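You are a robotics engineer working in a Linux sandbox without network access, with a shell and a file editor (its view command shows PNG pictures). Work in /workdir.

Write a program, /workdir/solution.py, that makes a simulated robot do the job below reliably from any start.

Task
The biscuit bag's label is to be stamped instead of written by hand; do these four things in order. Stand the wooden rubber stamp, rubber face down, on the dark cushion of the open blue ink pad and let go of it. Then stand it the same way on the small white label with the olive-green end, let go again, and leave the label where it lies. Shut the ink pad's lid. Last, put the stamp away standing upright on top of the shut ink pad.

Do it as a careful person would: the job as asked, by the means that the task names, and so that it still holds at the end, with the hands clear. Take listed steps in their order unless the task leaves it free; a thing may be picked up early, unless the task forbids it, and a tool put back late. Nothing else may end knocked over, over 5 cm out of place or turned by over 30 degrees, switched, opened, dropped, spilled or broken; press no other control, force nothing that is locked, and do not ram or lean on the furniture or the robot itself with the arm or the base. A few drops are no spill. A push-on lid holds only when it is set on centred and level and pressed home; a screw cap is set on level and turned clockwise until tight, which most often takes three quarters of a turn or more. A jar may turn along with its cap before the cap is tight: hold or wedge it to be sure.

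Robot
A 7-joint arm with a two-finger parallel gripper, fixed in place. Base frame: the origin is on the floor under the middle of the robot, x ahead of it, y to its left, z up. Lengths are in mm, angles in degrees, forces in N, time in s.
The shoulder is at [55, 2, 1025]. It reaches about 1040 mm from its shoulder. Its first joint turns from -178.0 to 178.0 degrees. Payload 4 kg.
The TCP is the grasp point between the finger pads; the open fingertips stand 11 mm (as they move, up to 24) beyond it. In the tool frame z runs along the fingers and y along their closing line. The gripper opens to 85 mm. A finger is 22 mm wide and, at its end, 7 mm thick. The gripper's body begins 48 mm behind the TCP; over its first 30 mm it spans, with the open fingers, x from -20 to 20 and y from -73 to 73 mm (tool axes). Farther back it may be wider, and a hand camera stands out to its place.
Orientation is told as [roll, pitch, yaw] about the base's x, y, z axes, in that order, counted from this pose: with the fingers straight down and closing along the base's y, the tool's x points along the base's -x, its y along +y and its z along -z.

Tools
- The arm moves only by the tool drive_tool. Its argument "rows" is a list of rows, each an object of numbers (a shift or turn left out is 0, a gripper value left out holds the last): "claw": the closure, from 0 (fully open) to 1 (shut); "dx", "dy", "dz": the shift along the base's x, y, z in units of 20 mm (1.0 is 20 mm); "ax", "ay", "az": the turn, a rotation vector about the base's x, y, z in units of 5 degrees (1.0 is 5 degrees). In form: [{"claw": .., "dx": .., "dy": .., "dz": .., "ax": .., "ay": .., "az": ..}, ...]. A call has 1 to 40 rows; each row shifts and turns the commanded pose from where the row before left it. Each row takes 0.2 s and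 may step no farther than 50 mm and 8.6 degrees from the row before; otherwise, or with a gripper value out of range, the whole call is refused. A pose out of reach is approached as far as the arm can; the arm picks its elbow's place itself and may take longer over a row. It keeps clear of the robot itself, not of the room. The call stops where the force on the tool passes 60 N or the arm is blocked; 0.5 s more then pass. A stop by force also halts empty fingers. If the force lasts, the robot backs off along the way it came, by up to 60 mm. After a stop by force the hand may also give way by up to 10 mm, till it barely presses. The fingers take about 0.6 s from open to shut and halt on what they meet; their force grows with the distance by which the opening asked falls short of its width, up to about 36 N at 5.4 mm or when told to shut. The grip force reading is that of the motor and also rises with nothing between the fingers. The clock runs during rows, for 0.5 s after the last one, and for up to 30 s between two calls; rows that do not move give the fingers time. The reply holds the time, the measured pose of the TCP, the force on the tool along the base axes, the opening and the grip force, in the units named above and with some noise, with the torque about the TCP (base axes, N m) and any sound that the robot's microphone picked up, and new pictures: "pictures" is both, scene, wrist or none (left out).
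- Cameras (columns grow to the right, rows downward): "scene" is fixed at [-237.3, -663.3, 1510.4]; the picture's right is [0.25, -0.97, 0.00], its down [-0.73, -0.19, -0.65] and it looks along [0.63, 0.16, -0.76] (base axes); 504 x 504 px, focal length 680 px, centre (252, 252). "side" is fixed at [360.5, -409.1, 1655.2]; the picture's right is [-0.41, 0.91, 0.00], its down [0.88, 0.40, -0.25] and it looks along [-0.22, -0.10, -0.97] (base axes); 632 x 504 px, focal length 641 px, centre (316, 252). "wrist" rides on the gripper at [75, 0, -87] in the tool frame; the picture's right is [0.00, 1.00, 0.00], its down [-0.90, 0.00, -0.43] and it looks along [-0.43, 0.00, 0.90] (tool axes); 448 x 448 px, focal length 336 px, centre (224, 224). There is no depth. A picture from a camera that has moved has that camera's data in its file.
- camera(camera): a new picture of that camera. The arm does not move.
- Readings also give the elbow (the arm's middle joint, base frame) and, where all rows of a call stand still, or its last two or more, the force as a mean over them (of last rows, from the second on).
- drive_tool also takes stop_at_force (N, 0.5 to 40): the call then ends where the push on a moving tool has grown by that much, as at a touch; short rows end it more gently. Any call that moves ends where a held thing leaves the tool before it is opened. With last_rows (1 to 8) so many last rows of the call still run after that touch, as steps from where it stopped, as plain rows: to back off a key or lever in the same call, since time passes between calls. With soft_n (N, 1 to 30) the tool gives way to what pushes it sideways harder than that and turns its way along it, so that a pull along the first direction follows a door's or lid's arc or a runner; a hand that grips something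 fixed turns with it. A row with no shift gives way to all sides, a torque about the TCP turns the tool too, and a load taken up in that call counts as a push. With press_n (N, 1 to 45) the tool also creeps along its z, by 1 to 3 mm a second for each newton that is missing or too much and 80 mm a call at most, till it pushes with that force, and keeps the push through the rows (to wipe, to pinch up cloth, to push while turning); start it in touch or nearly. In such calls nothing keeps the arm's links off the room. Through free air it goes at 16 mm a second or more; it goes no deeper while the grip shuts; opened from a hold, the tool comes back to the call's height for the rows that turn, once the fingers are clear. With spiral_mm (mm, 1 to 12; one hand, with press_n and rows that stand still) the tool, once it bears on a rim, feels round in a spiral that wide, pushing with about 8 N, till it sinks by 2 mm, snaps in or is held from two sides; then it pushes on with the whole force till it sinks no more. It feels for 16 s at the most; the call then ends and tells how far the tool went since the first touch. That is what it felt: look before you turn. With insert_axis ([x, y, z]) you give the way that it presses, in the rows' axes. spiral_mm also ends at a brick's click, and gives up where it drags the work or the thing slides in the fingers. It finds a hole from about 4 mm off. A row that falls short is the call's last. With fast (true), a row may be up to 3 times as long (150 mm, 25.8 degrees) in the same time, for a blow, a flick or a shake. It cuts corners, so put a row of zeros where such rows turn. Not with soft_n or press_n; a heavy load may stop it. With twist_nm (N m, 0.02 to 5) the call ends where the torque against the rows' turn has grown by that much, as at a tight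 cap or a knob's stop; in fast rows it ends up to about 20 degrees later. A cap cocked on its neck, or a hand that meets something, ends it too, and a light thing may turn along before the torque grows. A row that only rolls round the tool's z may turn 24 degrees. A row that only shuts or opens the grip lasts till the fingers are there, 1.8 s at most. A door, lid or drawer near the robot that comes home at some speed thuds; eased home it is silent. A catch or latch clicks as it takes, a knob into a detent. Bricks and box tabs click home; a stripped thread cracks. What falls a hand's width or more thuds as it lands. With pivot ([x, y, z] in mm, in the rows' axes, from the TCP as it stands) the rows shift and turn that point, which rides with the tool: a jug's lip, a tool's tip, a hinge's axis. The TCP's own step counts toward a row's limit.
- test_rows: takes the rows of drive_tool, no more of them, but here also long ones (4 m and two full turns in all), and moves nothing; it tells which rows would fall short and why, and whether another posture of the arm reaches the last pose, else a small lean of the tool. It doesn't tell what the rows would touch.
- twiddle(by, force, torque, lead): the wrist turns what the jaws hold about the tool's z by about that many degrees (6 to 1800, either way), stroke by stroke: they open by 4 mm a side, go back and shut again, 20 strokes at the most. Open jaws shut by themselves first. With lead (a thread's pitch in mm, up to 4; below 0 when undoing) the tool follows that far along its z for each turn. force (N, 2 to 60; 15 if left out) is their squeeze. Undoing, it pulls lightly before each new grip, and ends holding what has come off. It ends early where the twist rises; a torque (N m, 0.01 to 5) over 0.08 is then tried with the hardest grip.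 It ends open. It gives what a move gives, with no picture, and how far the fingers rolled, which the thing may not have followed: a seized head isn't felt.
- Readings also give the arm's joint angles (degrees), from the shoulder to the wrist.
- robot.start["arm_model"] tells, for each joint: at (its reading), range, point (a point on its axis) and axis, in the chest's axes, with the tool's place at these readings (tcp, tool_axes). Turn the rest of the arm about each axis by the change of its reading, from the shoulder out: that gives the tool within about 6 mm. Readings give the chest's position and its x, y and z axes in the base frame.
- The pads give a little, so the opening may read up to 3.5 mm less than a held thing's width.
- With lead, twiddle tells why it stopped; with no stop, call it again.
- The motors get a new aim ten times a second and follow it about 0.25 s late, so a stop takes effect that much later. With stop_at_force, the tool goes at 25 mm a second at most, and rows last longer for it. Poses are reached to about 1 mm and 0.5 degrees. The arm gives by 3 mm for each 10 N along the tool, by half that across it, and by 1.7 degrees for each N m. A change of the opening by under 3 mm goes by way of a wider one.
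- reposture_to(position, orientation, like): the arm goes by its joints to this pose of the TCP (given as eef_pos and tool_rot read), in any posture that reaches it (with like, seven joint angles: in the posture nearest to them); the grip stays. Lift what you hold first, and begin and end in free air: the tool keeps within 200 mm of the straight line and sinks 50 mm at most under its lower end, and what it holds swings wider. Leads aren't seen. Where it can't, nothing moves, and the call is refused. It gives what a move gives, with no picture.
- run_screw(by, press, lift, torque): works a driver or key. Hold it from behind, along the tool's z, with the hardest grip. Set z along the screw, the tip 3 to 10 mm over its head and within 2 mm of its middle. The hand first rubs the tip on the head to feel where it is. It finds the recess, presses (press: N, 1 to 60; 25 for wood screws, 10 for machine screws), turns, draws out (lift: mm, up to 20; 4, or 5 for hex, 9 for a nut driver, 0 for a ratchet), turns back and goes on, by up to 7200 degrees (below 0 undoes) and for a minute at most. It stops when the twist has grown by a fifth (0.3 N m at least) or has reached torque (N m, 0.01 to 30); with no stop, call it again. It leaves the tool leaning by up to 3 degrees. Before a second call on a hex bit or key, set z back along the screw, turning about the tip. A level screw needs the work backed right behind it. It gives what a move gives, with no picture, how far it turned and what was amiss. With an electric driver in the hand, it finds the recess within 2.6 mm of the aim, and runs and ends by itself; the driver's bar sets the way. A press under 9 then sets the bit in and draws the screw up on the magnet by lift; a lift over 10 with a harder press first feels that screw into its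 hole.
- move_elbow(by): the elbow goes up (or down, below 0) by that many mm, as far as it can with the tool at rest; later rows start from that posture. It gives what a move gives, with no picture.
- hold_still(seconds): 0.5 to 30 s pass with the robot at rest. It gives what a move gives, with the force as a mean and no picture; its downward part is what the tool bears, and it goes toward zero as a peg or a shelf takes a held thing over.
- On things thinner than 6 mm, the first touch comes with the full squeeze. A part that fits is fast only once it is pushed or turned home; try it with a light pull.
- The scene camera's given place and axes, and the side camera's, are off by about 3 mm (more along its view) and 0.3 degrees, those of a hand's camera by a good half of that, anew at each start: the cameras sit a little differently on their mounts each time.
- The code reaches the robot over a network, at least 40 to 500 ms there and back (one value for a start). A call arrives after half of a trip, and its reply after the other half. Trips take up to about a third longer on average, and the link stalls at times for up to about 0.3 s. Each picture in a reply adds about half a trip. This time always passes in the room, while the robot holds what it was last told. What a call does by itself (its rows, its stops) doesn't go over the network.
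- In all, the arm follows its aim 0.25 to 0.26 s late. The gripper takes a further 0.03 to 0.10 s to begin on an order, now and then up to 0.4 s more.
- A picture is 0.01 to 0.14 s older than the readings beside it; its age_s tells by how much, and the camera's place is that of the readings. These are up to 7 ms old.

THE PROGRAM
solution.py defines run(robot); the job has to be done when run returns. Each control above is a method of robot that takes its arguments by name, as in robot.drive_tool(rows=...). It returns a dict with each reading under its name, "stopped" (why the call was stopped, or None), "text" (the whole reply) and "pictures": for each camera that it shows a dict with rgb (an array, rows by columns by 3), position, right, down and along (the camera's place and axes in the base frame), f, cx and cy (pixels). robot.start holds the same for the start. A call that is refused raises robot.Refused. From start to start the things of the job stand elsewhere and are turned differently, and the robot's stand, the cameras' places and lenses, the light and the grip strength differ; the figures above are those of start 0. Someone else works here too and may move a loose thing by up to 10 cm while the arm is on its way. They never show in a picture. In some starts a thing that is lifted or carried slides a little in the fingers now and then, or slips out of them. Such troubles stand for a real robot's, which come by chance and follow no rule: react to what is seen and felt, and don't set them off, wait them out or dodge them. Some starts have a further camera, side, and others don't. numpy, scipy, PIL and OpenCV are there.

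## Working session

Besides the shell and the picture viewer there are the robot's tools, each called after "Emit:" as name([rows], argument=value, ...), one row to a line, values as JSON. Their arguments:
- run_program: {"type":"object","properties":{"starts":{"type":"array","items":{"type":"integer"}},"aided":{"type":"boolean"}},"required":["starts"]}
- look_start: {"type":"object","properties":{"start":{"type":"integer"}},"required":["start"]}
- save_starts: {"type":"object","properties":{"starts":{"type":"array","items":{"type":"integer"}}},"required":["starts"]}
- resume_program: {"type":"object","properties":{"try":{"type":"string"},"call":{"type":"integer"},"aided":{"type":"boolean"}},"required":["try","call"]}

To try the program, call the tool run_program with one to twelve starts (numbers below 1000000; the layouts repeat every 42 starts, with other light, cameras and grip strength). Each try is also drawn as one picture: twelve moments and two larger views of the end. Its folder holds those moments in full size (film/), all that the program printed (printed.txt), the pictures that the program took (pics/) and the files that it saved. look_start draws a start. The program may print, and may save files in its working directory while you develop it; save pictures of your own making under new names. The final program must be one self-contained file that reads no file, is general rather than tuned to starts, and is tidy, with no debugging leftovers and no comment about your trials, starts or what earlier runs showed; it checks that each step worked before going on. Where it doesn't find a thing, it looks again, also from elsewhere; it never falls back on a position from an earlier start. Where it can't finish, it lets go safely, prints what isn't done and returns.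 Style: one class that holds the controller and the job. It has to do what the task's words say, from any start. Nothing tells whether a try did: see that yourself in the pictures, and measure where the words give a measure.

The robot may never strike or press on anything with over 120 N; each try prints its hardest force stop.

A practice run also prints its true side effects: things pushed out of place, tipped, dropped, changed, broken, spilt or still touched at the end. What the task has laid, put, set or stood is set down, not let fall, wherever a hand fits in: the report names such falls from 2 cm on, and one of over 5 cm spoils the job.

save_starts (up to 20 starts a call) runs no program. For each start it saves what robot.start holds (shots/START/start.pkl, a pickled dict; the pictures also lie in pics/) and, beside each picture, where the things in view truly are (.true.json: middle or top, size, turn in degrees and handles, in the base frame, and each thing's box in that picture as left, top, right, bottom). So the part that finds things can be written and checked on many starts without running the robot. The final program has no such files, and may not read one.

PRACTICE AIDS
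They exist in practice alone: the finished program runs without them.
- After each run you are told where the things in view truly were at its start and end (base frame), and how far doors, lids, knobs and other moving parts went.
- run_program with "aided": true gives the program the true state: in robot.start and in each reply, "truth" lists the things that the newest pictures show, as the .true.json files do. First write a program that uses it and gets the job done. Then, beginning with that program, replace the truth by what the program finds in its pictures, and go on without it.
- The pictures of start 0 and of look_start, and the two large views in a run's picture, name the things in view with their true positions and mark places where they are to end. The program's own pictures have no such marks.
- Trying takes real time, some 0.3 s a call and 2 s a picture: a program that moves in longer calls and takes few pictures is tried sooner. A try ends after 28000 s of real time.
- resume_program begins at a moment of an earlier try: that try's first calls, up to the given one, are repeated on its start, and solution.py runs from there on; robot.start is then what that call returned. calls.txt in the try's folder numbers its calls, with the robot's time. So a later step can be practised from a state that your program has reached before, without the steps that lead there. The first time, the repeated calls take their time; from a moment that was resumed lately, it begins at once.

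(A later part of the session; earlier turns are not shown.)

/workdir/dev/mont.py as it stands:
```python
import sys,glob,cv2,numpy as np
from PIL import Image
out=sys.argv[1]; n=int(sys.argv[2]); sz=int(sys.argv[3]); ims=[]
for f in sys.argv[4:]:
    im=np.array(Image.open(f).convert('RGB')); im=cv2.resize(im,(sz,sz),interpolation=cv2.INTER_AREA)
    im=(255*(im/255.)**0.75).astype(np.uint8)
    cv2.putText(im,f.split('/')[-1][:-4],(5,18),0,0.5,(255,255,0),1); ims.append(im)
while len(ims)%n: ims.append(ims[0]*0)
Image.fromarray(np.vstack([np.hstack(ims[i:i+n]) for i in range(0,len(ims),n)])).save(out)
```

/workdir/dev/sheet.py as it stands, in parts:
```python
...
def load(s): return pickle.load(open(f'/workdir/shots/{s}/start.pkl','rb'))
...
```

```bash
cd /workdir; cut -c1-230 runs/007_start4/log.txt | head -230
```

```text
   0.0 p1   >find pad
   0.0 p1      spot pad ['scene', 'wrist', 'side'] [(0.97, 1.0, [242, -434, 742]), (0.96, 1.0, [237, -426, 747]), (0.86, 0.4, [243, -469, 654])]
   5.3 p2    drive n=11 op=85.0  -> [ 291.1 -404.6  958.5] z[-0.35 -0.2  -0.91] roll -106 off 0.8/0.1 w=85.0 F=[-0.7, -0.8, 0.5] j=[-40, 29, 8, 89, 21, 68, -112] 
   5.3 p2      spot pad ['wrist'] [(0.95, 1.0, [237, -434, 746])]
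   5.3 p2    see pad True [ 237.2 -433.8  745.9] yaw -52.0 tilt 0.0 ERR [-0.8 -1.8 -4.1] 0.0 lid 116
   5.3 p2   >find label
   5.3 p2      spot label ['scene', 'wrist', 'side'] [(0.99, 1.0, [11, -640, 746]), (0.98, 1.0, [18, -646, 746])]
  10.8 p3    drive n=15 op=85.0  -> [  68.7 -629.2  963. ] z[-0.4  -0.07 -0.91] roll -92 off 0.4/0.3 w=85.0 F=[-0.1, 0.3, 0.4] j=[-72, 48, 14, 53, 14, 79, -91] 
  10.8 p3      spot label ['wrist'] [(0.98, 1.0, [14, -646, 746])]
  10.8 p3    see label True [  13.7 -646.1  745.9] yaw 21.0 tilt 0.0 ERR [-1.3 -2.1 -4.1] 0.0 
  10.8 p3   >find stamp
  10.8 p3      spot stamp ['scene', 'wrist', 'side'] [(0.98, 0.97, [61, -466, 746]), (0.97, 1.0, [58, -460, 746]), (0.95, 1.0, [64, -467, 746])]
  16.2 p4    drive n=10 op=85.0  -> [ 116.  -444.2  963.6] z[-0.38 -0.14 -0.91] roll -94 off 1.4/0.2 w=85.0 F=[-0.1, -0.3, 0.8] j=[-58, 24, 13, 98, 22, 61, -102] 
  16.2 p4      spot stamp ['wrist'] [(0.98, 1.0, [61, -468, 746])]
  16.2 p4    see stamp True [  60.7 -467.7  745.9] yaw 115.0 tilt 0.0 ERR [-1.3 -1.7 -4.1] -0.0 
  16.2 p4   >look_round
  22.3 p5    drive n=12 op=85.0  -> [  74.4 -539.2  946.7] z[-0.33 -0.56 -0.76] roll -49 off 0.7/0.3 w=85.0 F=[-0.1, 0.2, -1.2] j=[-58, 24, 20, 114, 58, 24, -97] 
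  26.6 p6    drive n=11 op=85.0  -> [ 132.9 -624.4  945. ] z[-0.65 -0.12 -0.75] roll -105 off 1.8/0.2 w=85.0 F=[-0.4, -0.2, 0.2] j=[-58, 56, 20, 51, 25, 83, -104] 
  31.3 p7    drive n=14 op=85.0  -> [ -23.4 -632.   978.4] z[-0. -0. -1.] roll -103 off 1.3/0.1 w=85.0 F=[0.2, -0.3, -0.7] j=[-95, 50, 7, 41, -6, 89, -100] 
  31.3 p7   >transfer cushion
  31.3 p7    >plan_transfer cushion
  31.3 p7    <plan_transfer {'attitude': array([ 0.,  0., -1.]), 'depth': 1, 'skew': np.int64(180)} 1.8s
  31.3 p7    >pick
  36.7 p8     drive n=11 op=58.0  -> [  60.5 -465.9  868.4] z[ 0. -0. -1.] roll -90 off 1.9/0.1 w=57.8 F=[-0.3, 0.6, 0.3] j=[-89, 32, 2, 98, -1, 50, -89] 
  36.7 p8       spot stamp ['wrist'] [(0.99, 1.0, [63, -467, 746])]
  36.7 p8     see stamp True [  62.6 -467.3  745.9] yaw 115.5 tilt 0.0 ERR [ 0.6 -1.3 -4.1] 0.5 
  41.2 p9     drive n=11 op=None {'stop_at_force': 6} -> [  61.4 -467.7  807.2] z[ 0. -0. -1.] roll -91 off 1.4/0.2 w=57.8 F=[0.6, -0.6, -0.5] j=[-89, 38, 1, 101, -1, 41, -89] 
  41.2 p9       spot stamp ['wrist'] [(0.97, 1.0, [63, -467, 746])]
  41.2 p9     see stamp True [  62.8 -467.2  745.9] yaw 116.1 tilt 0.0 ERR [ 0.8 -1.2 -4.1] 1.1 
  43.5 p9     drive n=2 op=38.0  -> [  61.5 -467.8  807.4] z[ 0. -0. -1.] roll -91 off 1.3/0.2 w=38.2 F=[0.4, 0.4, -1.5] j=[-89, 38, 1, 101, -1, 41, -89] 
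  45.2 p9     drive n=2 op=0  -> [  61.4 -467.8  807.5] z[ 0. -0. -1.] roll -91 off 1.3/0.2 w=30.9 F=[0.8, 0.1, 0.3] j=[-89, 38, 1, 101, -1, 41, -89] 
  47.1 p10    drive n=4 op=None  -> [  61.9 -467.7  825.8] z[ 0. -0. -1.] roll -91 off 0.8/0.2 w=30.9 F=[0.4, -0.4, -0.3] j=[-89, 36, 2, 100, -1, 43, -89] 
  47.1 p10      loose 0.96
  47.1 p10    held True [  63.6 -469.   769.2] yaw 114.1 tilt 6.4 ERR [-2.6 -0.   0.9] -0.9 knob [ 4.9  0.2 -4. ]
  47.1 p10   <pick True 1.6s
  47.1 p10   >place cushion 180
  54.0 p11    drive n=20 op=None  -> [ 256.4 -418.1  865. ] z[-0.11 -0.01 -0.99] roll -106 off 1.4/0.3 w=30.5 F=[-0.3, 0.0, -0.9] j=[-61, 34, 1, 96, 6, 53, -109] 
  54.0 p11      loose 0.96
  54.0 p11    held True [ 251.  -409.8  803.9] yaw 130.0 tilt 9.6 ERR [ 1.2  0.3 -4.6] 1.0 knob [-1.4  0.3  0.8]
  54.0 p11      spot pad ['wrist'] [(0.95, 0.7, [238, -433, 746])]
  54.0 p11    see pad True [ 237.5 -433.1  745.9] yaw -51.9 tilt 0.0 ERR [-0.5 -1.1 -4.1] 0.1 lid 118
  58.2 p12    drive n=7 op=None  -> [ 235.8 -433.3  839.5] z[-0.01 -0.13 -0.99] roll -104 off 0.5/0.1 w=30.5 F=[0.6, 0.7, -0.8] j=[-65, 32, 1, 107, 5, 35, -107] 
  58.2 p12      loose 0.96
  58.2 p12    held True [ 237.6 -433.2  776.9] yaw 128.8 tilt 1.5 ERR [ 2.2 -1.  -5.1] 1.8 knob [-2.5 -1.4  1.7]
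  58.2 p12      spot pad ['wrist'] [(0.89, 0.9, [357, -406, 746]), (0.92, 0.1, [239, -433, 746])]
  58.2 p12    see pad True [ 356.7 -406.   745.9] yaw -52.7 tilt 0.0 ERR [118.7  26.   -4.1] -0.7 lid -19
  65.4 p13    drive n=16 op=None  -> [ 353.7 -359.3  850.9] z[ 0.   -0.16 -0.99] roll -124 off 1.6/0.2 w=30.5 F=[-0.3, 0.9, -0.4] j=[-45, 30, 2, 107, 8, 36, -129] 
  65.4 p13      loose 0.97
  65.4 p13    held True [ 356.1 -360.7  789.1] yaw 127.3 tilt 0.5 ERR [ 2.3 -1.4 -4.9] 1.3 knob [-2.5 -1.2  1. ]
  65.4 p13      spot pad ['wrist'] [(0.77, 0.9, [295, -387, 746])]
  65.4 p13    see pad False  
  65.4 p15      spot pad ['scene', 'side'] [(0.96, 1.0, [237, -425, 746]), (0.9, 0.9, [270, -437, 746])]
  73.0 p16    drive n=8 op=None  -> [ 307.6 -395.9  850.9] z[ 0.04 -0.15 -0.99] roll -104 off 1.8/0.3 w=30.5 F=[0.1, 0.7, -0.2] j=[-58, 30, -3, 108, 8, 34, -110] 
  73.0 p16      loose 0.96
  73.0 p16    held True [ 310.2 -396.3  788.6] yaw 137.8 tilt 0.5 ERR [ 2.2  0.1 -5.4] 0.8 knob [-2.5 -0.6  1.4]
  73.0 p16      spot pad ['wrist'] [(0.97, 0.93, [224, -450, 746])]
  73.0 p16    see pad True [ 223.8 -450.4  745.9] yaw -48.9 tilt 0.0 ERR [ 0.8 -1.4 -4.1] 0.1 lid 148
  77.7 p17    drive n=9 op=None  -> [ 265.8 -405.5  871.2] z[ 0.02 -0.15 -0.99] roll -106 off 1.1/0.1 w=30.5 F=[0.3, 0.3, -0.7] j=[-62, 27, 0, 108, 6, 37, -109] 
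  77.7 p17      loose 0.97
  77.7 p17    held True [ 268.  -406.3  808.4] yaw 131.3 tilt 0.5 ERR [ 3.3 -1.1 -5.6] 1.3 knob [-2.5 -0.9  1.9]
  77.7 p17      spot pad ['wrist'] [(0.95, 0.73, [223, -451, 746])]
  77.7 p17    see pad True [ 222.6 -451.1  745.9] yaw -49.1 tilt 0.0 ERR [-0.4 -2.1 -4.1] -0.1 lid 145
  82.9 p18    drive n=11 op=None  -> [ 218.8 -450.6  839.5] z[ 0.02 -0.14 -0.99] roll -97 off 1.6/0.1 w=30.5 F=[-0.6, 0.3, -0.7] j=[-71, 32, -2, 106, 5, 34, -101] 
  82.9 p18      loose 0.96
  82.9 p18    held True [ 221.9 -450.9  776.9] yaw 131.4 tilt 0.5 ERR [ 2.9 -1.2 -6.1] 1.4 knob [-2.9 -1.3  1.8]
  82.9 p18      spot pad ['wrist'] [(0.85, 0.07, [224, -450, 746])]
  82.9 p18    see pad False  
  82.9 p20      spot pad ['scene', 'side'] [(0.95, 0.43, [223, -444, 746]), (0.98, 0.03, [227, -449, 746])]
  82.9 p20   <place False 15.3s
  82.9 p20   >put_down
  92.0 p21    drive n=16 op=None  -> [  58.1 -465.4  825.7] z[-0.04 -0.15 -0.99] roll -104 off 0.8/0.4 w=29.3 F=[0.7, 0.6, 0.1] j=[-85, 32, 5, 110, 0, 30, -103] 
  92.0 p21      loose 0.95
  92.0 p21    held True [  64.4 -462.7  761.3] yaw 105.6 tilt 5.9 ERR [-2.3 -1.5 -9.9] 1.6 knob [-8.9 -0.8  3.8]
  94.6 p23    drive n=15 op=None  -> [  58.  -465.5  825.7] z[-0.04 -0.15 -0.99] roll -104 off 8.7/49.7 w=0.0 F=[-0.1, -0.7, 0.6] j=[-85, 32, 5, 110, 0, 30, -103] STOP stopped in row 1: the held thing left the tool; the commanded 
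  97.7 p24   drive n=6 op=None  -> [  60.4 -456.1  885.5] z[-0.04 -0.15 -0.99] roll -105 off 0.8/0.0 w=0.0 F=[0.4, 0.1, -0.4] j=[-84, 25, 7, 108, 0, 39, -103] 
  97.7 p24   >find stamp
  97.7 p26      spot stamp ['scene', 'wrist', 'side'] [(0.98, 1.0, [116, -455, 746]), (0.96, 1.0, [122, -462, 746]), (0.95, 0.49, [120, -464, 746])]
 105.9 p27    drive n=12 op=85.0  -> [ 167.6 -434.9  914.9] z[-0.38 -0.14 -0.91] roll -101 off 1.8/0.2 w=85.0 F=[0.0, 0.3, -0.7] j=[-55, 29, 8, 99, 24, 58, -112] 
 105.9 p27      spot stamp ['wrist'] [(0.99, 1.0, [117, -463, 746])]
 105.9 p27    see stamp True [ 117.3 -463.1  745.9] yaw 104.0 tilt 0.0 ERR [-1.7 -2.1 -4.1] -0.0 
 105.9 p27   >find pad
 105.9 p29      spot pad ['scene', 'wrist', 'side'] [(0.96, 1.0, [222, -451, 746]), (0.95, 1.0, [223, -444, 746])]
 112.5 p30    drive n=7 op=85.0  -> [ 264.4 -415.   914.2] z[-0.32 -0.26 -0.91] roll -93 off 1.3/0.3 w=85.0 F=[0.0, 0.6, -0.5] j=[-47, 29, 2, 99, 28, 56, -108] 
 112.5 p30      spot pad ['wrist'] [(0.98, 1.0, [222, -451, 746])]
 112.5 p30    see pad True [ 222.2 -450.5  745.9] yaw -49.2 tilt 0.0 ERR [-0.8 -1.5 -4.1] -0.2 lid 150
 112.5 p30  <transfer False 28.8s
 112.5 p30  >transfer cushion
 112.5 p30   >plan_transfer cushion
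 112.5 p30   <plan_transfer {'attitude': array([ 0.04,  0.25, -0.97]), 'depth': 1, 'skew': np.int64(200)} 2.7s
 112.5 p30   >pick
 120.5 p31    drive n=15 op=58.0  -> [ 114.  -478.3  866.8] z[ 0.04  0.25 -0.97] roll -15 off 1.2/0.3 w=58.4 F=[0.3, -0.2, -0.1] j=[-96, 45, -20, 77, 9, 74, -23] 
 120.5 p31      spot stamp ['wrist'] [(0.99, 1.0, [119, -458, 746])]
 120.5 p31    see stamp True [ 119.4 -458.4  745.9] yaw 103.9 tilt 0.0 ERR [ 0.4  2.6 -4.1] -0.1 
 124.8 p32    drive n=11 op=None {'stop_at_force': 6} -> [ 118.6 -458.7  808.2] z[ 0.04  0.25 -0.97] roll -16 off 0.8/0.3 w=58.4 F=[-0.1, 0.0, -0.4] j=[-96, 48, -18, 85, 10, 63, -24] 
 124.8 p32      spot stamp ['wrist'] [(0.98, 1.0, [119, -459, 746])]
 124.8 p32    see stamp True [ 119.3 -458.5  745.9] yaw 103.7 tilt 0.0 ERR [ 0.3  2.5 -4.1] -0.3 
 127.2 p32    drive n=2 op=38.0  -> [ 118.6 -458.9  808.3] z[ 0.04  0.25 -0.97] roll -15 off 0.9/0.3 w=38.2 F=[-1.1, 0.7, -0.1] j=[-96, 48, -18, 85, 10, 64, -24] 
 128.9 p32    drive n=2 op=0  -> [ 118.6 -458.9  808.5] z[ 0.04  0.25 -0.97] roll -15 off 1.0/0.4 w=30.6 F=[-0.4, 0.4, 0.1] j=[-96, 48, -18, 85, 10, 64, -24] 
 130.8 p33    drive n=4 op=None  -> [ 118.8 -458.7  826. ] z[ 0.04  0.25 -0.97] roll -15 off 0.6/0.3 w=30.6 F=[0.4, 0.3, 0.6] j=[-96, 47, -20, 84, 11, 66, -25] 
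 130.8 p33      loose 0.98
 130.8 p33    held True [ 119.5 -459.6  763.8] yaw 102.6 tilt 1.6 ERR [ 0.9  2.3 -3.2] -1.4 knob [-0.1  0.4  1.3]
 130.8 p33   <pick True 1.8s
 130.8 p33   >place cushion 200
 136.2 p34    drive n=14 op=None  -> [ 162.9 -480.8  853.2] z[-0.19  0.2  -0.96] roll 21 off 1.1/0.3 w=30.6 F=[-0.8, 0.1, -0.3] j=[-87, 49, -27, 76, 26, 76, 4] 
 136.2 p34      loose 0.98
 136.2 p34    held True [ 161.3 -480.2  791.2] yaw 150.6 tilt 0.5 ERR [-2.4  2.9 -3.8] -1.4 knob [-1.   0.4  1.3]
 136.2 p34      spot pad ['wrist'] [(0.97, 0.6, [223, -445, 746])]
 136.2 p34    see pad True [ 222.6 -445.4  745.9] yaw -50.1 tilt 0.0 ERR [-0.4  3.6 -4.1] -1.1 lid 146
 141.1 p35    drive n=9 op=None  -> [ 224.2 -446.   839.7] z[-0.18  0.21 -0.96] roll 14 off 0.6/0.2 w=30.6 F=[0.0, 0.7, -0.7] j=[-81, 49, -27, 79, 24, 74, -3] 
 141.1 p35      loose 0.97
 141.1 p35    held True [ 223.5 -445.2  778. ] yaw 150.3 tilt 0.9 ERR [-1.2  2.4 -3. ] -0.7 knob [0.  0.  0.7]
 141.1 p35      spot pad ['wrist'] [(0.96, 0.47, [222, -447, 746])]
 141.1 p35    see pad True [ 221.6 -447.1  745.9] yaw -50.3 tilt 0.0 ERR [-1.4  1.9 -4.1] -1.3 lid 146
 141.1 p35    >set_down
 144.4 p35     drive n=3 op=None  -> [ 221.6 -446.9  831. ] z[-0.17  0.2  -0.97] roll 14 off 0.5/0.2 w=30.6 F=[0.8, -0.1, 0.2] j=[-82, 49, -26, 81, 24, 71, -4] 
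 146.8 p35     drive n=11 op=None {'stop_at_force': 4} -> [ 221.6 -447.   822.8] z[-0.17  0.2  -0.97] roll 14 off 13.2/0.2 w=30.6 F=[0.1, -0.3, 0.1] j=[-81, 49, -26, 81, 24, 70, -4] STOP stopped in row 7: the force on the tool cha
 148.6 p35     drive n=2 op=58.0  -> [ 221.6 -447.   822.8] z[-0.17  0.2  -0.97] roll 14 off 0.0/0.1 w=58.4 F=[-0.1, -0.3, 0.7] j=[-81, 49, -26, 81, 24, 70, -4] 
 150.7 p36     drive n=5 op=None  -> [ 232.1 -459.1  880.6] z[-0.17  0.2  -0.97] roll 13 off 0.5/0.1 w=58.4 F=[-0.7, 0.6, 0.2] j=[-80, 47, -26, 74, 22, 79, -1] 
 150.7 p36    <set_down True 0.1s
 150.7 p36   <place True 4.7s
 150.7 p36     spot stamp ['wrist'] [(0.99, 1.0, [220, -446, 760])]
 150.7 p36   see stamp True [ 220.2 -445.9  759.9] yaw 151.6 tilt 0.0 ERR [-2.8  3.1 -4.1] 0.6 
 150.7 p36     spot pad ['wrist'] [(0.94, 0.43, [222, -447, 746])]
 150.7 p36   see pad True [ 222.4 -446.7  746. ] yaw -50.2 tilt 0.0 ERR [-0.6  2.3 -4. ] -1.2 lid 144
 150.7 p36  <transfer True 10.5s
 150.7 p36  >transfer label
 150.7 p36   >plan_transfer label
 150.7 p36   <plan_transfer {'attitude': array([-0.08, -0.28, -0.96]), 'depth': 1, 'skew': np.int64(180)} 2.0s
 150.7 p36   >pick
 157.2 p37    drive n=9 op=58.0  -> [ 225.2 -427.9  879.2] z[-0.07 -0.27 -0.96] roll 0 off 0.9/0.5 w=58.4 F=[0.1, -0.3, -0.9] j=[-76, 27, -20, 112, 36, 36, -29] 
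 157.2 p37      spot stamp ['wrist'] [(0.97, 1.0, [222, -449, 760])]
 157.2 p37    see stamp True [ 221.5 -448.8  760. ] yaw 151.3 tilt 0.0 ERR [-1.5  0.2 -4. ] 0.3 
 161.5 p38    drive n=11 op=None {'stop_at_force': 6} -> [ 222.1 -448.3  821.6] z[-0.08 -0.28 -0.96] roll 2 off 0.6/0.4 w=58.4 F=[-0.1, 0.4, -0.1] j=[-72, 34, -13, 112, 42, 28, -34] 
 161.5 p38      spot stamp ['wrist'] [(0.97, 1.0, [221, -449, 760])]
 161.5 p38    see stamp True [ 221.  -448.6  760. ] yaw 151.4 tilt 0.0 ERR [-2.   0.4 -4. ] 0.4 
 163.9 p38    drive n=2 op=38.0  -> [ 222.1 -448.3  822. ] z[-0.08 -0.28 -0.96] roll 2 off 0.6/0.3 w=38.5 F=[-0.1, -0.1, -0.3] j=[-72, 34, -13, 112, 42, 28, -34] 
 165.6 p38    drive n=2 op=0  -> [ 222.1 -448.4  822. ] z[-0.08 -0.28 -0.96] roll 2 off 0.5/0.3 w=30.4 F=[-0.2, 0.1, 0.5] j=[-72, 34, -13, 112, 42, 28, -34] 
 167.4 p39    drive n=4 op=None  -> [ 220.4 -448.5  839.9] z[-0.08 -0.28 -0.96] roll 2 off 1.2/0.3 w=30.4 F=[-0.7, 0.3, -0.9] j=[-74, 32, -15, 111, 40, 31, -32] 
 167.4 p39      loose 0.97
 167.4 p39    held True [ 220.4 -449.7  786.1] yaw 151.6 tilt 4.2 ERR [ 1.2 -2.8  4. ] 0.6 knob [ 6.7  1.1 -5.7]
 167.4 p39   <pick True 1.6s
 167.4 p39   >place label 180
 174.9 p40    drive n=22 op=None  -> [  23.7 -570.6  829.6] z[ 0.23 -0.24 -0.94] roll 90 off 0.4/0.4 w=30.4 F=[-0.1, 0.6, -1.0] j=[-131, 54, -53, 90, 40, 42, 59] 
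 174.9 p40      loose 0.95
 174.9 p40    held True [  27.2 -571.5  777. ] yaw -159.3 tilt 3.9 ERR [2.5 0.9 5.9] -0.3 knob [ 7.  -2.3 -7.2]
 174.9 p40      spot label ['wrist'] [(0.98, 1.0, [13, -646, 746])]
 174.9 p40    see label True [  13.  -645.6  746. ] yaw 21.0 tilt 0.0 ERR [-2.  -1.6 -4. ] -0.0 
 179.6 p41    drive n=10 op=None  -> [   7.6 -647.3  815.5] z[ 0.26 -0.18 -0.95] roll 90 off 1.0/0.1 w=30.4 F=[-0.2, -0.6, -0.9] j=[-125, 65, -54, 67, 37, 57, 67] 
 179.6 p41      loose 0.96
 179.6 p41    held True [  12.8 -644.5  764.4] yaw -159.1 tilt 2.9 ERR [ 2.7 -0.2  6.4] -0.1 knob [ 9.1 -0.3 -7.7]
 179.6 p41      spot label ['wrist'] []
 179.6 p41    see label False  
 179.6 p41    >set_down
 182.1 p41     drive n=3 op=None  -> [   5.8 -646.7  810.4] z[ 0.28 -0.22 -0.94] roll 92 off 4.6/0.2 w=30.4 F=[0.5, 0.4, 5.5] j=[-127, 65, -54, 70, 38, 53, 68] 
 183.7 p41     drive n=13 op=None {'stop_at_force': 4} -> [   6.4 -646.8  809.7] z[ 0.28 -0.23 -0.93] roll 92 off 24.7/0.4 w=30.4 F=[-0.2, 0.3, 0.2] j=[-127, 65, -54, 71, 38, 52, 68] STOP stopped in row 3: the force on the tool ch
 185.2 p41     drive n=2 op=None  -> [   5.9 -645.3  814.6] z[ 0.28 -0.21 -0.94] roll 92 off 1.1/0.4 w=30.4 F=[0.1, 0.2, -0.2] j=[-127, 65, -54, 70, 37, 53, 68] 
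 185.2 p41    <set_down False 0.0s
 185.2 p41   <place False 3.8s
 185.2 p41   >put_down
 192.3 p42    drive n=25 op=None  -> [ 217.5 -438.   828.3] z[-0.1  -0.34 -0.94] roll -21 off 2.2/0.5 w=30.4 F=[-0.3, 0.1, -0.7] j=[-56, 31, 7, 117, 33, 20, -50] 
 192.3 p42      loose 0.96
 192.3 p42    held True [ 220.5 -441.8  774.5] yaw 132.3 tilt 2.1 ERR [ 0.2 -2.5  4.4] 0.3 knob [ 6.9  0.8 -5.1]
 192.3 p42    >set_down
 194.5 p42     drive n=2 op=None  -> [ 218.5 -440.   823.5] z[-0.13 -0.35 -0.93] roll -23 off 1.5/0.5 w=30.4 F=[-0.6, -0.2, 3.3] j=[-52, 32, 10, 117, 34, 20, -52] 
 196.0 p42     drive n=11 op=None {'stop_at_force': 4} -> [ 219.9 -439.6  822.9] z[-0.13 -0.35 -0.93] roll -23 off 21.2/0.7 w=30.4 F=[-0.5, 0.7, 1.2] j=[-52, 32, 10, 117, 34, 20, -52] STOP stopped in row 3: the force on the tool c
 197.7 p42     drive n=2 op=58.0  -> [ 220.  -439.2  822.9] z[-0.13 -0.35 -0.93] roll -23 off 0.4/0.1 w=57.6 F=[-0.4, -0.9, 0.9] j=[-52, 32, 10, 117, 34, 20, -52] 
 199.7 p43     drive n=5 op=None  -> [ 226.8 -417.8  878.7] z[-0.12 -0.35 -0.93] roll -25 off 1.2/0.1 w=57.6 F=[-0.7, 0.2, -0.1] j=[-52, 24, 6, 116, 30, 30, -49] 
 199.7 p43    <set_down True 0.1s
 199.7 p43   >find stamp
 199.7 p45      spot stamp ['scene', 'wrist', 'side'] [(0.97, 1.0, [219, -441, 760]), (0.96, 1.0, [218, -434, 760])]
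 205.3 p46    drive n=7 op=85.0  -> [ 218.  -386.6  927. ] z[-0.   -0.41 -0.91] roll -33 off 0.7/0.3 w=85.1 F=[-0.5, -0.2, 0.0] j=[-53, 12, 7, 124, 26, 25, -53] 
 205.3 p46      spot stamp ['wrist'] [(0.98, 1.0, [220, -442, 760])]
 205.3 p46    see stamp True [ 219.8 -441.8  760. ] yaw 132.8 tilt 0.0 ERR [-0.2 -0.8 -4. ] -0.2 
 205.3 p46   >find label
 205.3 p48      spot label ['scene', 'wrist', 'side'] [(0.99, 1.0, [11, -640, 746]), (0.98, 1.0, [18, -646, 746])]
 212.8 p49    drive n=13 op=85.0  -> [  38.2 -592.5  913.1] z[-0.21 -0.35 -0.91] roll -36 off 0.4/0.4 w=85.1 F=[-0.8, -0.3, 0.4] j=[-78, 33, 11, 93, 13, 35, -44] 
 212.8 p49      spot label ['wrist'] [(0.98, 1.0, [15, -646, 746])]
 212.8 p49    see label True [  14.5 -646.2  746. ] yaw 20.8 tilt 0.0 ERR [-0.5 -2.2 -4. ] -0.2 
 212.8 p49  <transfer False 13.8s
 212.8 p49  >transfer label
 212.8 p49   >plan_transfer label
 212.8 p49   <plan_transfer {'attitude': array([ 0.16,  0.29, -0.94]), 'depth': 1, 'skew': np.int64(0)} 1.5s
 212.8 p49   >pick
 219.1 p50    drive n=15 op=58.0  -> [ 209.9 -458.7  878.6] z[ 0.15  0.28 -0.95] roll -1 off 0.7/0.6 w=58.8 F=[-0.2, 0.1, -0.2] j=[-89, 44, -17, 78, -1, 73, -5] 
 219.1 p50      spot stamp ['wrist'] [(0.96, 1.0, [220, -436, 760])]
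 219.1 p50    see stamp True [ 220.2 -436.4  760. ] yaw 131.4 tilt 0.0 ERR [ 0.2  4.6 -4. ] -1.6 
 223.4 p51    drive n=11 op=None {'stop_at_force': 6} -> [ 219.7 -436.9  820.8] z[ 0.15  0.28 -0.95] roll -3 off 1.2/0.5 w=58.8 F=[0.3, 0.2, 0.2] j=[-87, 47, -16, 85, -1, 63, -5] 
 223.4 p51      spot stamp ['wrist'] [(0.96, 0.99, [220, -436, 760])]
 223.4 p51    see stamp True [ 219.9 -436.4  760. ] yaw 131.2 tilt 0.0 ERR [-0.1  4.6 -4. ] -1.8 
 225.9 p51    drive n=2 op=38.0  -> [ 219.7 -436.4  820.5] z[ 0.15  0.28 -0.95] roll -3 off 1.5/0.5 w=38.2 F=[0.2, 0.6, -0.2] j=[-87, 47, -16, 85, -1, 63, -5] 
 227.7 p51    drive n=2 op=0  -> [ 219.8 -436.5  820.6] z[ 0.15  0.28 -0.95] roll -3 off 1.3/0.4 w=30.4 F=[-0.2, -1.2, 0.6] j=[-87, 47, -16, 85, -1, 63, -5] 
 229.6 p52    drive n=4 op=None  -> [ 220.1 -436.3  839.2] z[ 0.15  0.28 -0.95] roll -3 off 0.8/0.5 w=30.4 F=[0.6, -0.4, -0.4] j=[-88, 45, -18, 84, 0, 65, -6] 
 229.6 p52      loose 0.94
 229.6 p52    held True [ 219.9 -437.9  779.1] yaw 132.4 tilt 1.0 ERR [-0.2  2.8 -3.9] -0.6 knob [ 0.3  0.2 -1. ]
 229.6 p52   <pick True 1.8s
 229.6 p52   >place label 0
 237.9 p53    drive n=26 op=None  -> [  60.5 -601.3  834.6] z[ 0.22 -0.25 -0.94] roll -95 off 1.7/0.2 w=30.4 F=[0.1, -1.1, -0.3] j=[-92, 43, 9, 87, -33, 41, -71] 
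 237.9 p53      loose 0.33
 237.9 p53      loose 0.33
 237.9 p53      loose 0.95
 237.9 p53    held True [  63.7 -610.1  745.7] yaw 19.9 tilt 0.6 ERR [ 3.  -2.9 -4.3] -0.1 knob [ 2.5 -1.7 29.2]
 237.9 p53      spot label ['wrist'] [(0.98, 1.0, [16, -648, 746])]
 237.9 p53    see label True [  15.9 -648.2  746. ] yaw 21.2 tilt 0.0 ERR [ 0.9 -4.2 -4. ] 0.2 
 243.1 p54    drive n=10 op=None  -> [  11.4 -639.4  850.1] z[ 0.23 -0.24 -0.94] roll -89 off 2.9/0.2 w=30.4 F=[0.7, -0.5, -0.2] j=[-97, 48, 9, 75, -30, 51, -70] 
 243.1 p54      loose 0.95
 243.1 p54    held True [  14.9 -647.6  761.4] yaw 21.1 tilt 0.6 ERR [ 2.3 -3.8 -4.6] 0.1 knob [ 2.4 -2.  29.1]
 243.1 p54      spot label ['wrist'] []
 243.1 p54    see label False  
 243.1 p54    >set_down
 245.7 p54     drive n=3 op=None  -> [  12.3 -639.3  841.5] z[ 0.24 -0.24 -0.94] roll -89 off 2.2/0.5 w=30.4 F=[0.2, 0.3, -0.1] j=[-98, 48, 9, 75, -31, 50, -70] 
 247.7 p54     drive n=11 op=None {'stop_at_force': 4} -> [  11.9 -639.8  837.3] z[ 0.24 -0.24 -0.94] roll -89 off 14.7/0.4 w=30.4 F=[0.3, -0.1, 0.8] j=[-98, 49, 9, 75, -31, 50, -69] STOP stopped in row 6: the force on the tool ch
 249.3 p54     drive n=2 op=58.0  -> [  11.9 -639.9  837.3] z[ 0.24 -0.24 -0.94] roll -89 off 0.1/0.1 w=57.8 F=[-1.0, -0.6, 0.1] j=[-98, 49, 9, 75, -31, 50, -69] 
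 251.6 p55     drive n=6 op=None  -> [  -2.5 -625.8  893.6] z[ 0.24 -0.24 -0.94] roll -87 off 0.4/0.1 w=57.8 F=[0.1, 0.2, -0.2] j=[-98, 44, 10, 74, -30, 56, -70] 
 251.6 p55    <set_down True 0.1s
 251.6 p55   <place True 4.4s
 251.6 p55     spot stamp ['wrist'] [(0.94, 1.0, [15, -650, 746])]
 251.6 p55   see stamp True [  15.2 -650.4  746. ] yaw 19.2 tilt 0.0 ERR [ 3.2 -4.4 -6. ] -2.8 
 251.6 p55     spot label ['wrist'] []
 251.6 p55   see label False  
 251.6 p55  <transfer True 8.5s
 251.6 p55  >find pad
 251.6 p57     spot pad ['scene', 'wrist', 'side'] [(0.97, 1.0, [222, -443, 746]), (0.94, 1.0, [227, -450, 746])]
 261.3 p58   drive n=18 op=85.0  -> [ 256.2 -400.3  911.9] z[-0.26 -0.31 -0.91] roll -83 off 1.6/0.2 w=85.2 F=[-0.4, -0.1, 0.8] j=[-33, 26, 20, 108, 22, 45, -94] 
 261.3 p58     spot pad ['wrist'] [(0.97, 1.0, [223, -450, 746])]
 261.3 p58   see pad True [ 223.  -450.3  746. ] yaw -49.2 tilt 0.0 ERR [ 0.  -1.3 -4. ] -0.2 lid 150
 261.3 p58  >push_lid
 261.3 p58   >look_round
 269.5 p59    drive n=11 op=85.0  -> [ 222.3 -356.4  961. ] z[ 0.   -0.54 -0.84] roll -42 off 0.5/0.3 w=85.2 F=[0.4, 0.1, 0.4] j=[-30, 3, 21, 132, 47, 26, -79] 
 276.6 p60    drive n=24 op=85.0  -> [ 260.1 -438.3  977. ] z[-0.  0. -1.] roll 85 off 0.9/0.4 w=85.2 F=[-0.5, 0.3, 1.0] j=[-72, 27, -10, 84, 5, 69, 81] 
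 280.8 p61    drive n=10 op=85.0  -> [ 131.  -467.9  960.2] z[ 0.53  0.1  -0.84] roll 110 off 1.3/0.3 w=85.2 F=[0.7, -0.7, -1.2] j=[-110, 35, -15, 85, -24, 72, 116] 
```

View /workdir/runs/007_start4/film.png

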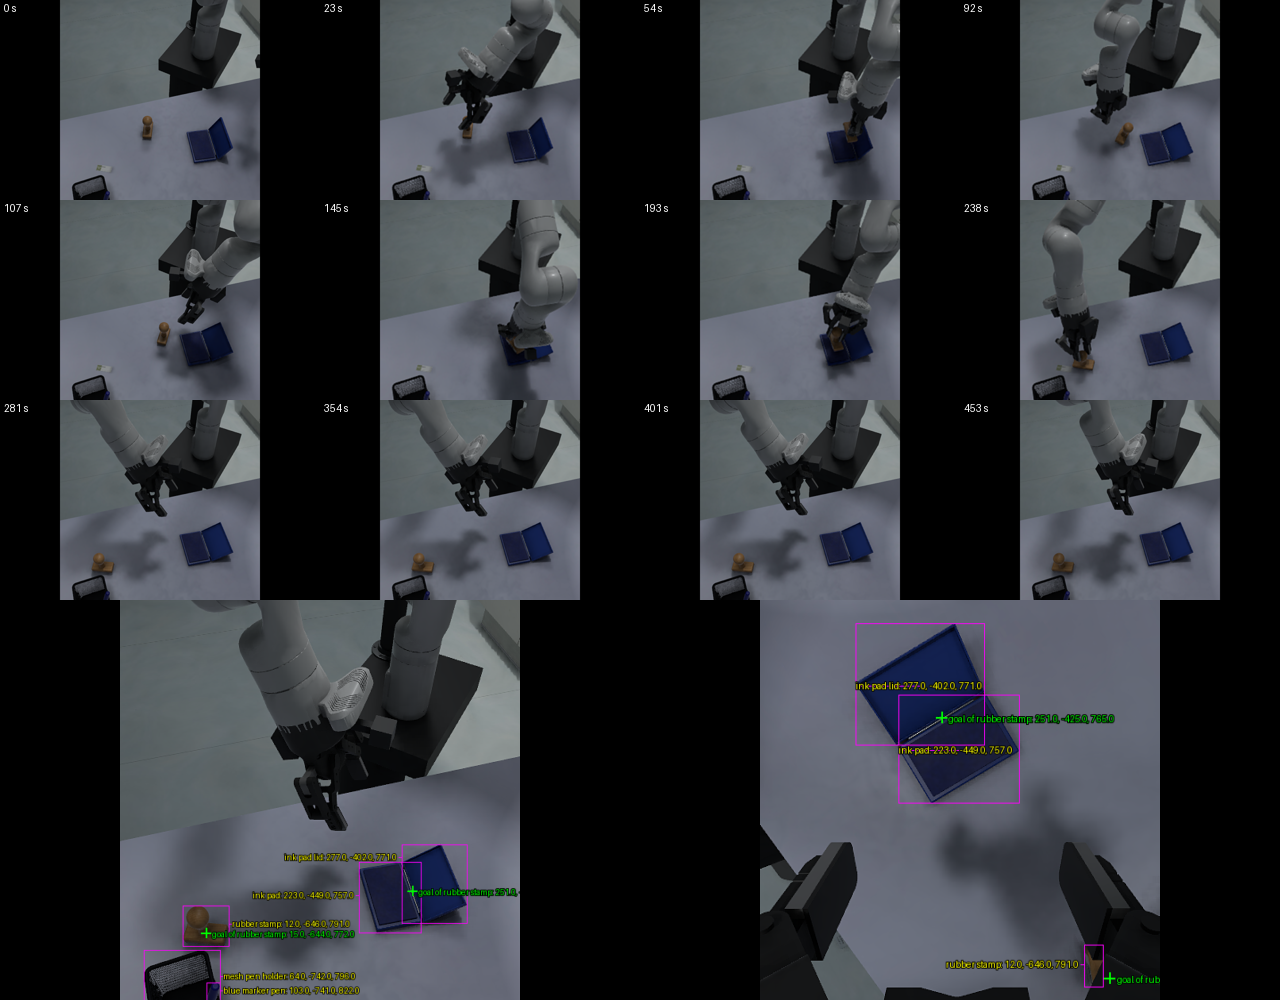

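```bash
cd /workdir; ls runs/007_start4/pics | grep png | tr '\n' ' ' | cut -c1-1500; echo; sed -n 1,30p runs/007_start4/calls.txt | cut -c1-200
```

```text
000_scene.png 000_side.png 000_wrist.png 001_wrist.png 003_wrist.png 005_wrist.png 007_wrist.png 009_wrist.png 010_wrist.png 012_wrist.png 014_wrist.png 018_wrist.png 019_wrist.png 021_wrist.png 022_wrist.png 024_scene.png 025_side.png 026_wrist.png 028_wrist.png 029_wrist.png 031_scene.png 032_side.png 033_wrist.png 035_wrist.png 036_wrist.png 037_wrist.png 039_scene.png 040_side.png 041_wrist.png 043_scene.png 044_side.png 045_wrist.png 046_wrist.png 048_wrist.png 052_wrist.png 053_wrist.png 055_wrist.png 060_wrist.png 061_wrist.png 063_wrist.png 066_wrist.png 068_wrist.png 069_wrist.png 074_wrist.png 079_wrist.png 080_scene.png 081_side.png 082_wrist.png 083_scene.png 084_side.png 085_wrist.png 086_wrist.png 088_wrist.png 091_wrist.png 092_wrist.png 094_wrist.png 098_wrist.png 100_scene.png 101_side.png 102_wrist.png 103_wrist.png 105_wrist.png 106_wrist.png 107_scene.png 108_side.png 109_wrist.png 110_wrist.png 112_wrist.png 113_wrist.png 114_scene.png 115_side.png 116_wrist.png 117_wrist.png 118_wrist.png 120_wrist.png 121_scene.png 122_side.png 123_wrist.png 124_wrist.png 125_wrist.png 127_wrist.png 128_scene.png 129_side.png 130_wrist.png 131_wrist.png 132_wrist.png 134_wrist.png 135_scene.png 136_side.png 137_wrist.png 138_wrist.png 139_wrist.png 140_wrist.png 142_scene.png 143_side.png 144_wrist.png 145_wrist.png 146_wrist.png 147_wrist.png 149_scene.png 150_side.png 151_wrist.png 152_wrist.png 153_wrist.png 154_wrist.png 155_scene.png 156_side.png 157_wrist.png 

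1 5.3 s drive_tool
2 10.8 s drive_tool
3 16.2 s drive_tool
4 22.3 s drive_tool
5 26.6 s drive_tool
6 31.3 s drive_tool
7 36.7 s drive_tool
8 41.2 s drive_tool
9 43.5 s drive_tool
10 45.2 s drive_tool
11 47.1 s drive_tool
12 54.0 s drive_tool
13 58.2 s drive_tool
14 65.4 s drive_tool
15 66.8 s camera
16 67.4 s camera
17 73.0 s drive_tool
18 77.7 s drive_tool
19 82.9 s drive_tool
20 84.1 s camera
21 84.7 s camera
22 92.0 s drive_tool
23 94.6 s drive_tool
24 95.2 s camera
25 97.7 s drive_tool
26 98.2 s camera
27 98.8 s camera
28 105.9 s drive_tool
29 107.0 s camera
30 107.5 s camera
```

```bash
cd /workdir/runs/007_start4/pics; python ../../../dev/mont.py /workdir/dev/a.png 4 380 014_wrist.png 018_wrist.png 019_wrist.png 021_wrist.png 033_wrist.png 035_wrist.png 052_wrist.png 066_wrist.png 068_wrist.png 091_wrist.png 092_wrist.png 094_wrist.png
```

```text
(no output)
```

View /workdir/dev/a.png

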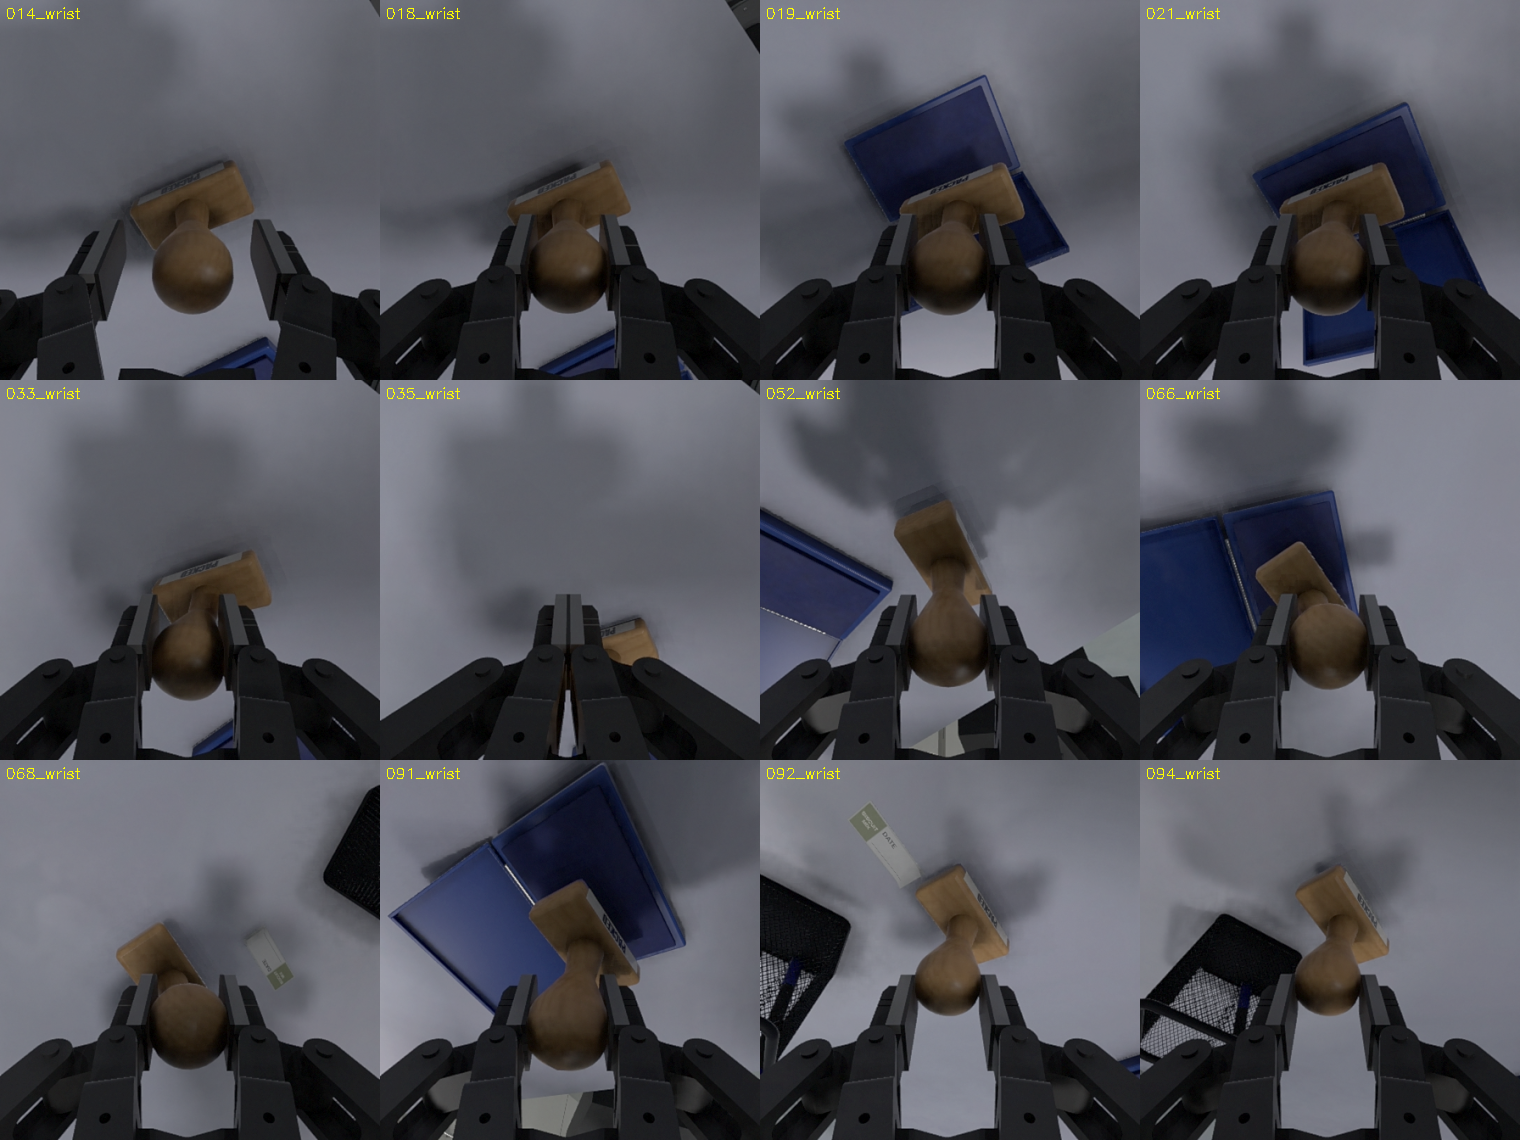

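```bash
cd /workdir; cat > dev/mapview.py <<'EOF'
import sys,numpy as np,cv2,json,glob
ims=[]
for r in sys.argv[1:]:
    d=np.load(f'{r}/map.npz'); s=d['solid']; low=d['low']
    h=np.where(s.any(2), (s*np.arange(1,s.shape[2]+1)).max(2),0)
    im=cv2.applyColorMap((h*255/s.shape[2]).astype(np.uint8),cv2.COLORMAP_JET); im[h==0]=255
    im=cv2.resize(im,None,fx=3,fy=3,interpolation=cv2.INTER_NEAREST)
    def px(p): return (int((p[1]-low[1])/5*3+1),int((p[0]-low[0])/5*3+1))
    for n,(a,b) in (('pad',(55,35)),('label',(23,9))):
        P=d[n]; c=[px(P[:3,:3]@[x*a,y*b,0]+P[:3,3]) for x,y in ((1,1),(1,-1),(-1,-1),(-1,1))]
        cv2.polylines(im,[np.array(c)],True,(255,0,255),1)
    cv2.putText(im,r.split('/')[-1],(5,20),0,0.7,(0,0,0),2)
    o=np.full((600,600,3),200,np.uint8); im=im[:600,:600]; o[:im.shape[0],:im.shape[1]]=im; ims.append(o)
while len(ims)%3 and len(ims)>3: ims.append(ims[0]*0)
cv2.imwrite('/workdir/dev/b.png',np.vstack([np.hstack(ims[i:i+3]) for i in range(0,len(ims),3)]))
EOF
python dev/mapview.py runs/007_start4; tail -3 runs/007_start4/log.txt | cut -c1-200
```

```text
 450.1 p106 >withdraw
 452.8 p106  drive n=5 op=None  -> [ 145.8 -461.3  967.5] z[ 0.4   0.06 -0.91] roll 104 off 1.3/0.5 w=85.2 F=[-0.5, -0.4, -0.4] j=[-124, 38, -51, 87, 5, 66, 88] 
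 452.8 p106 cpu 139
```

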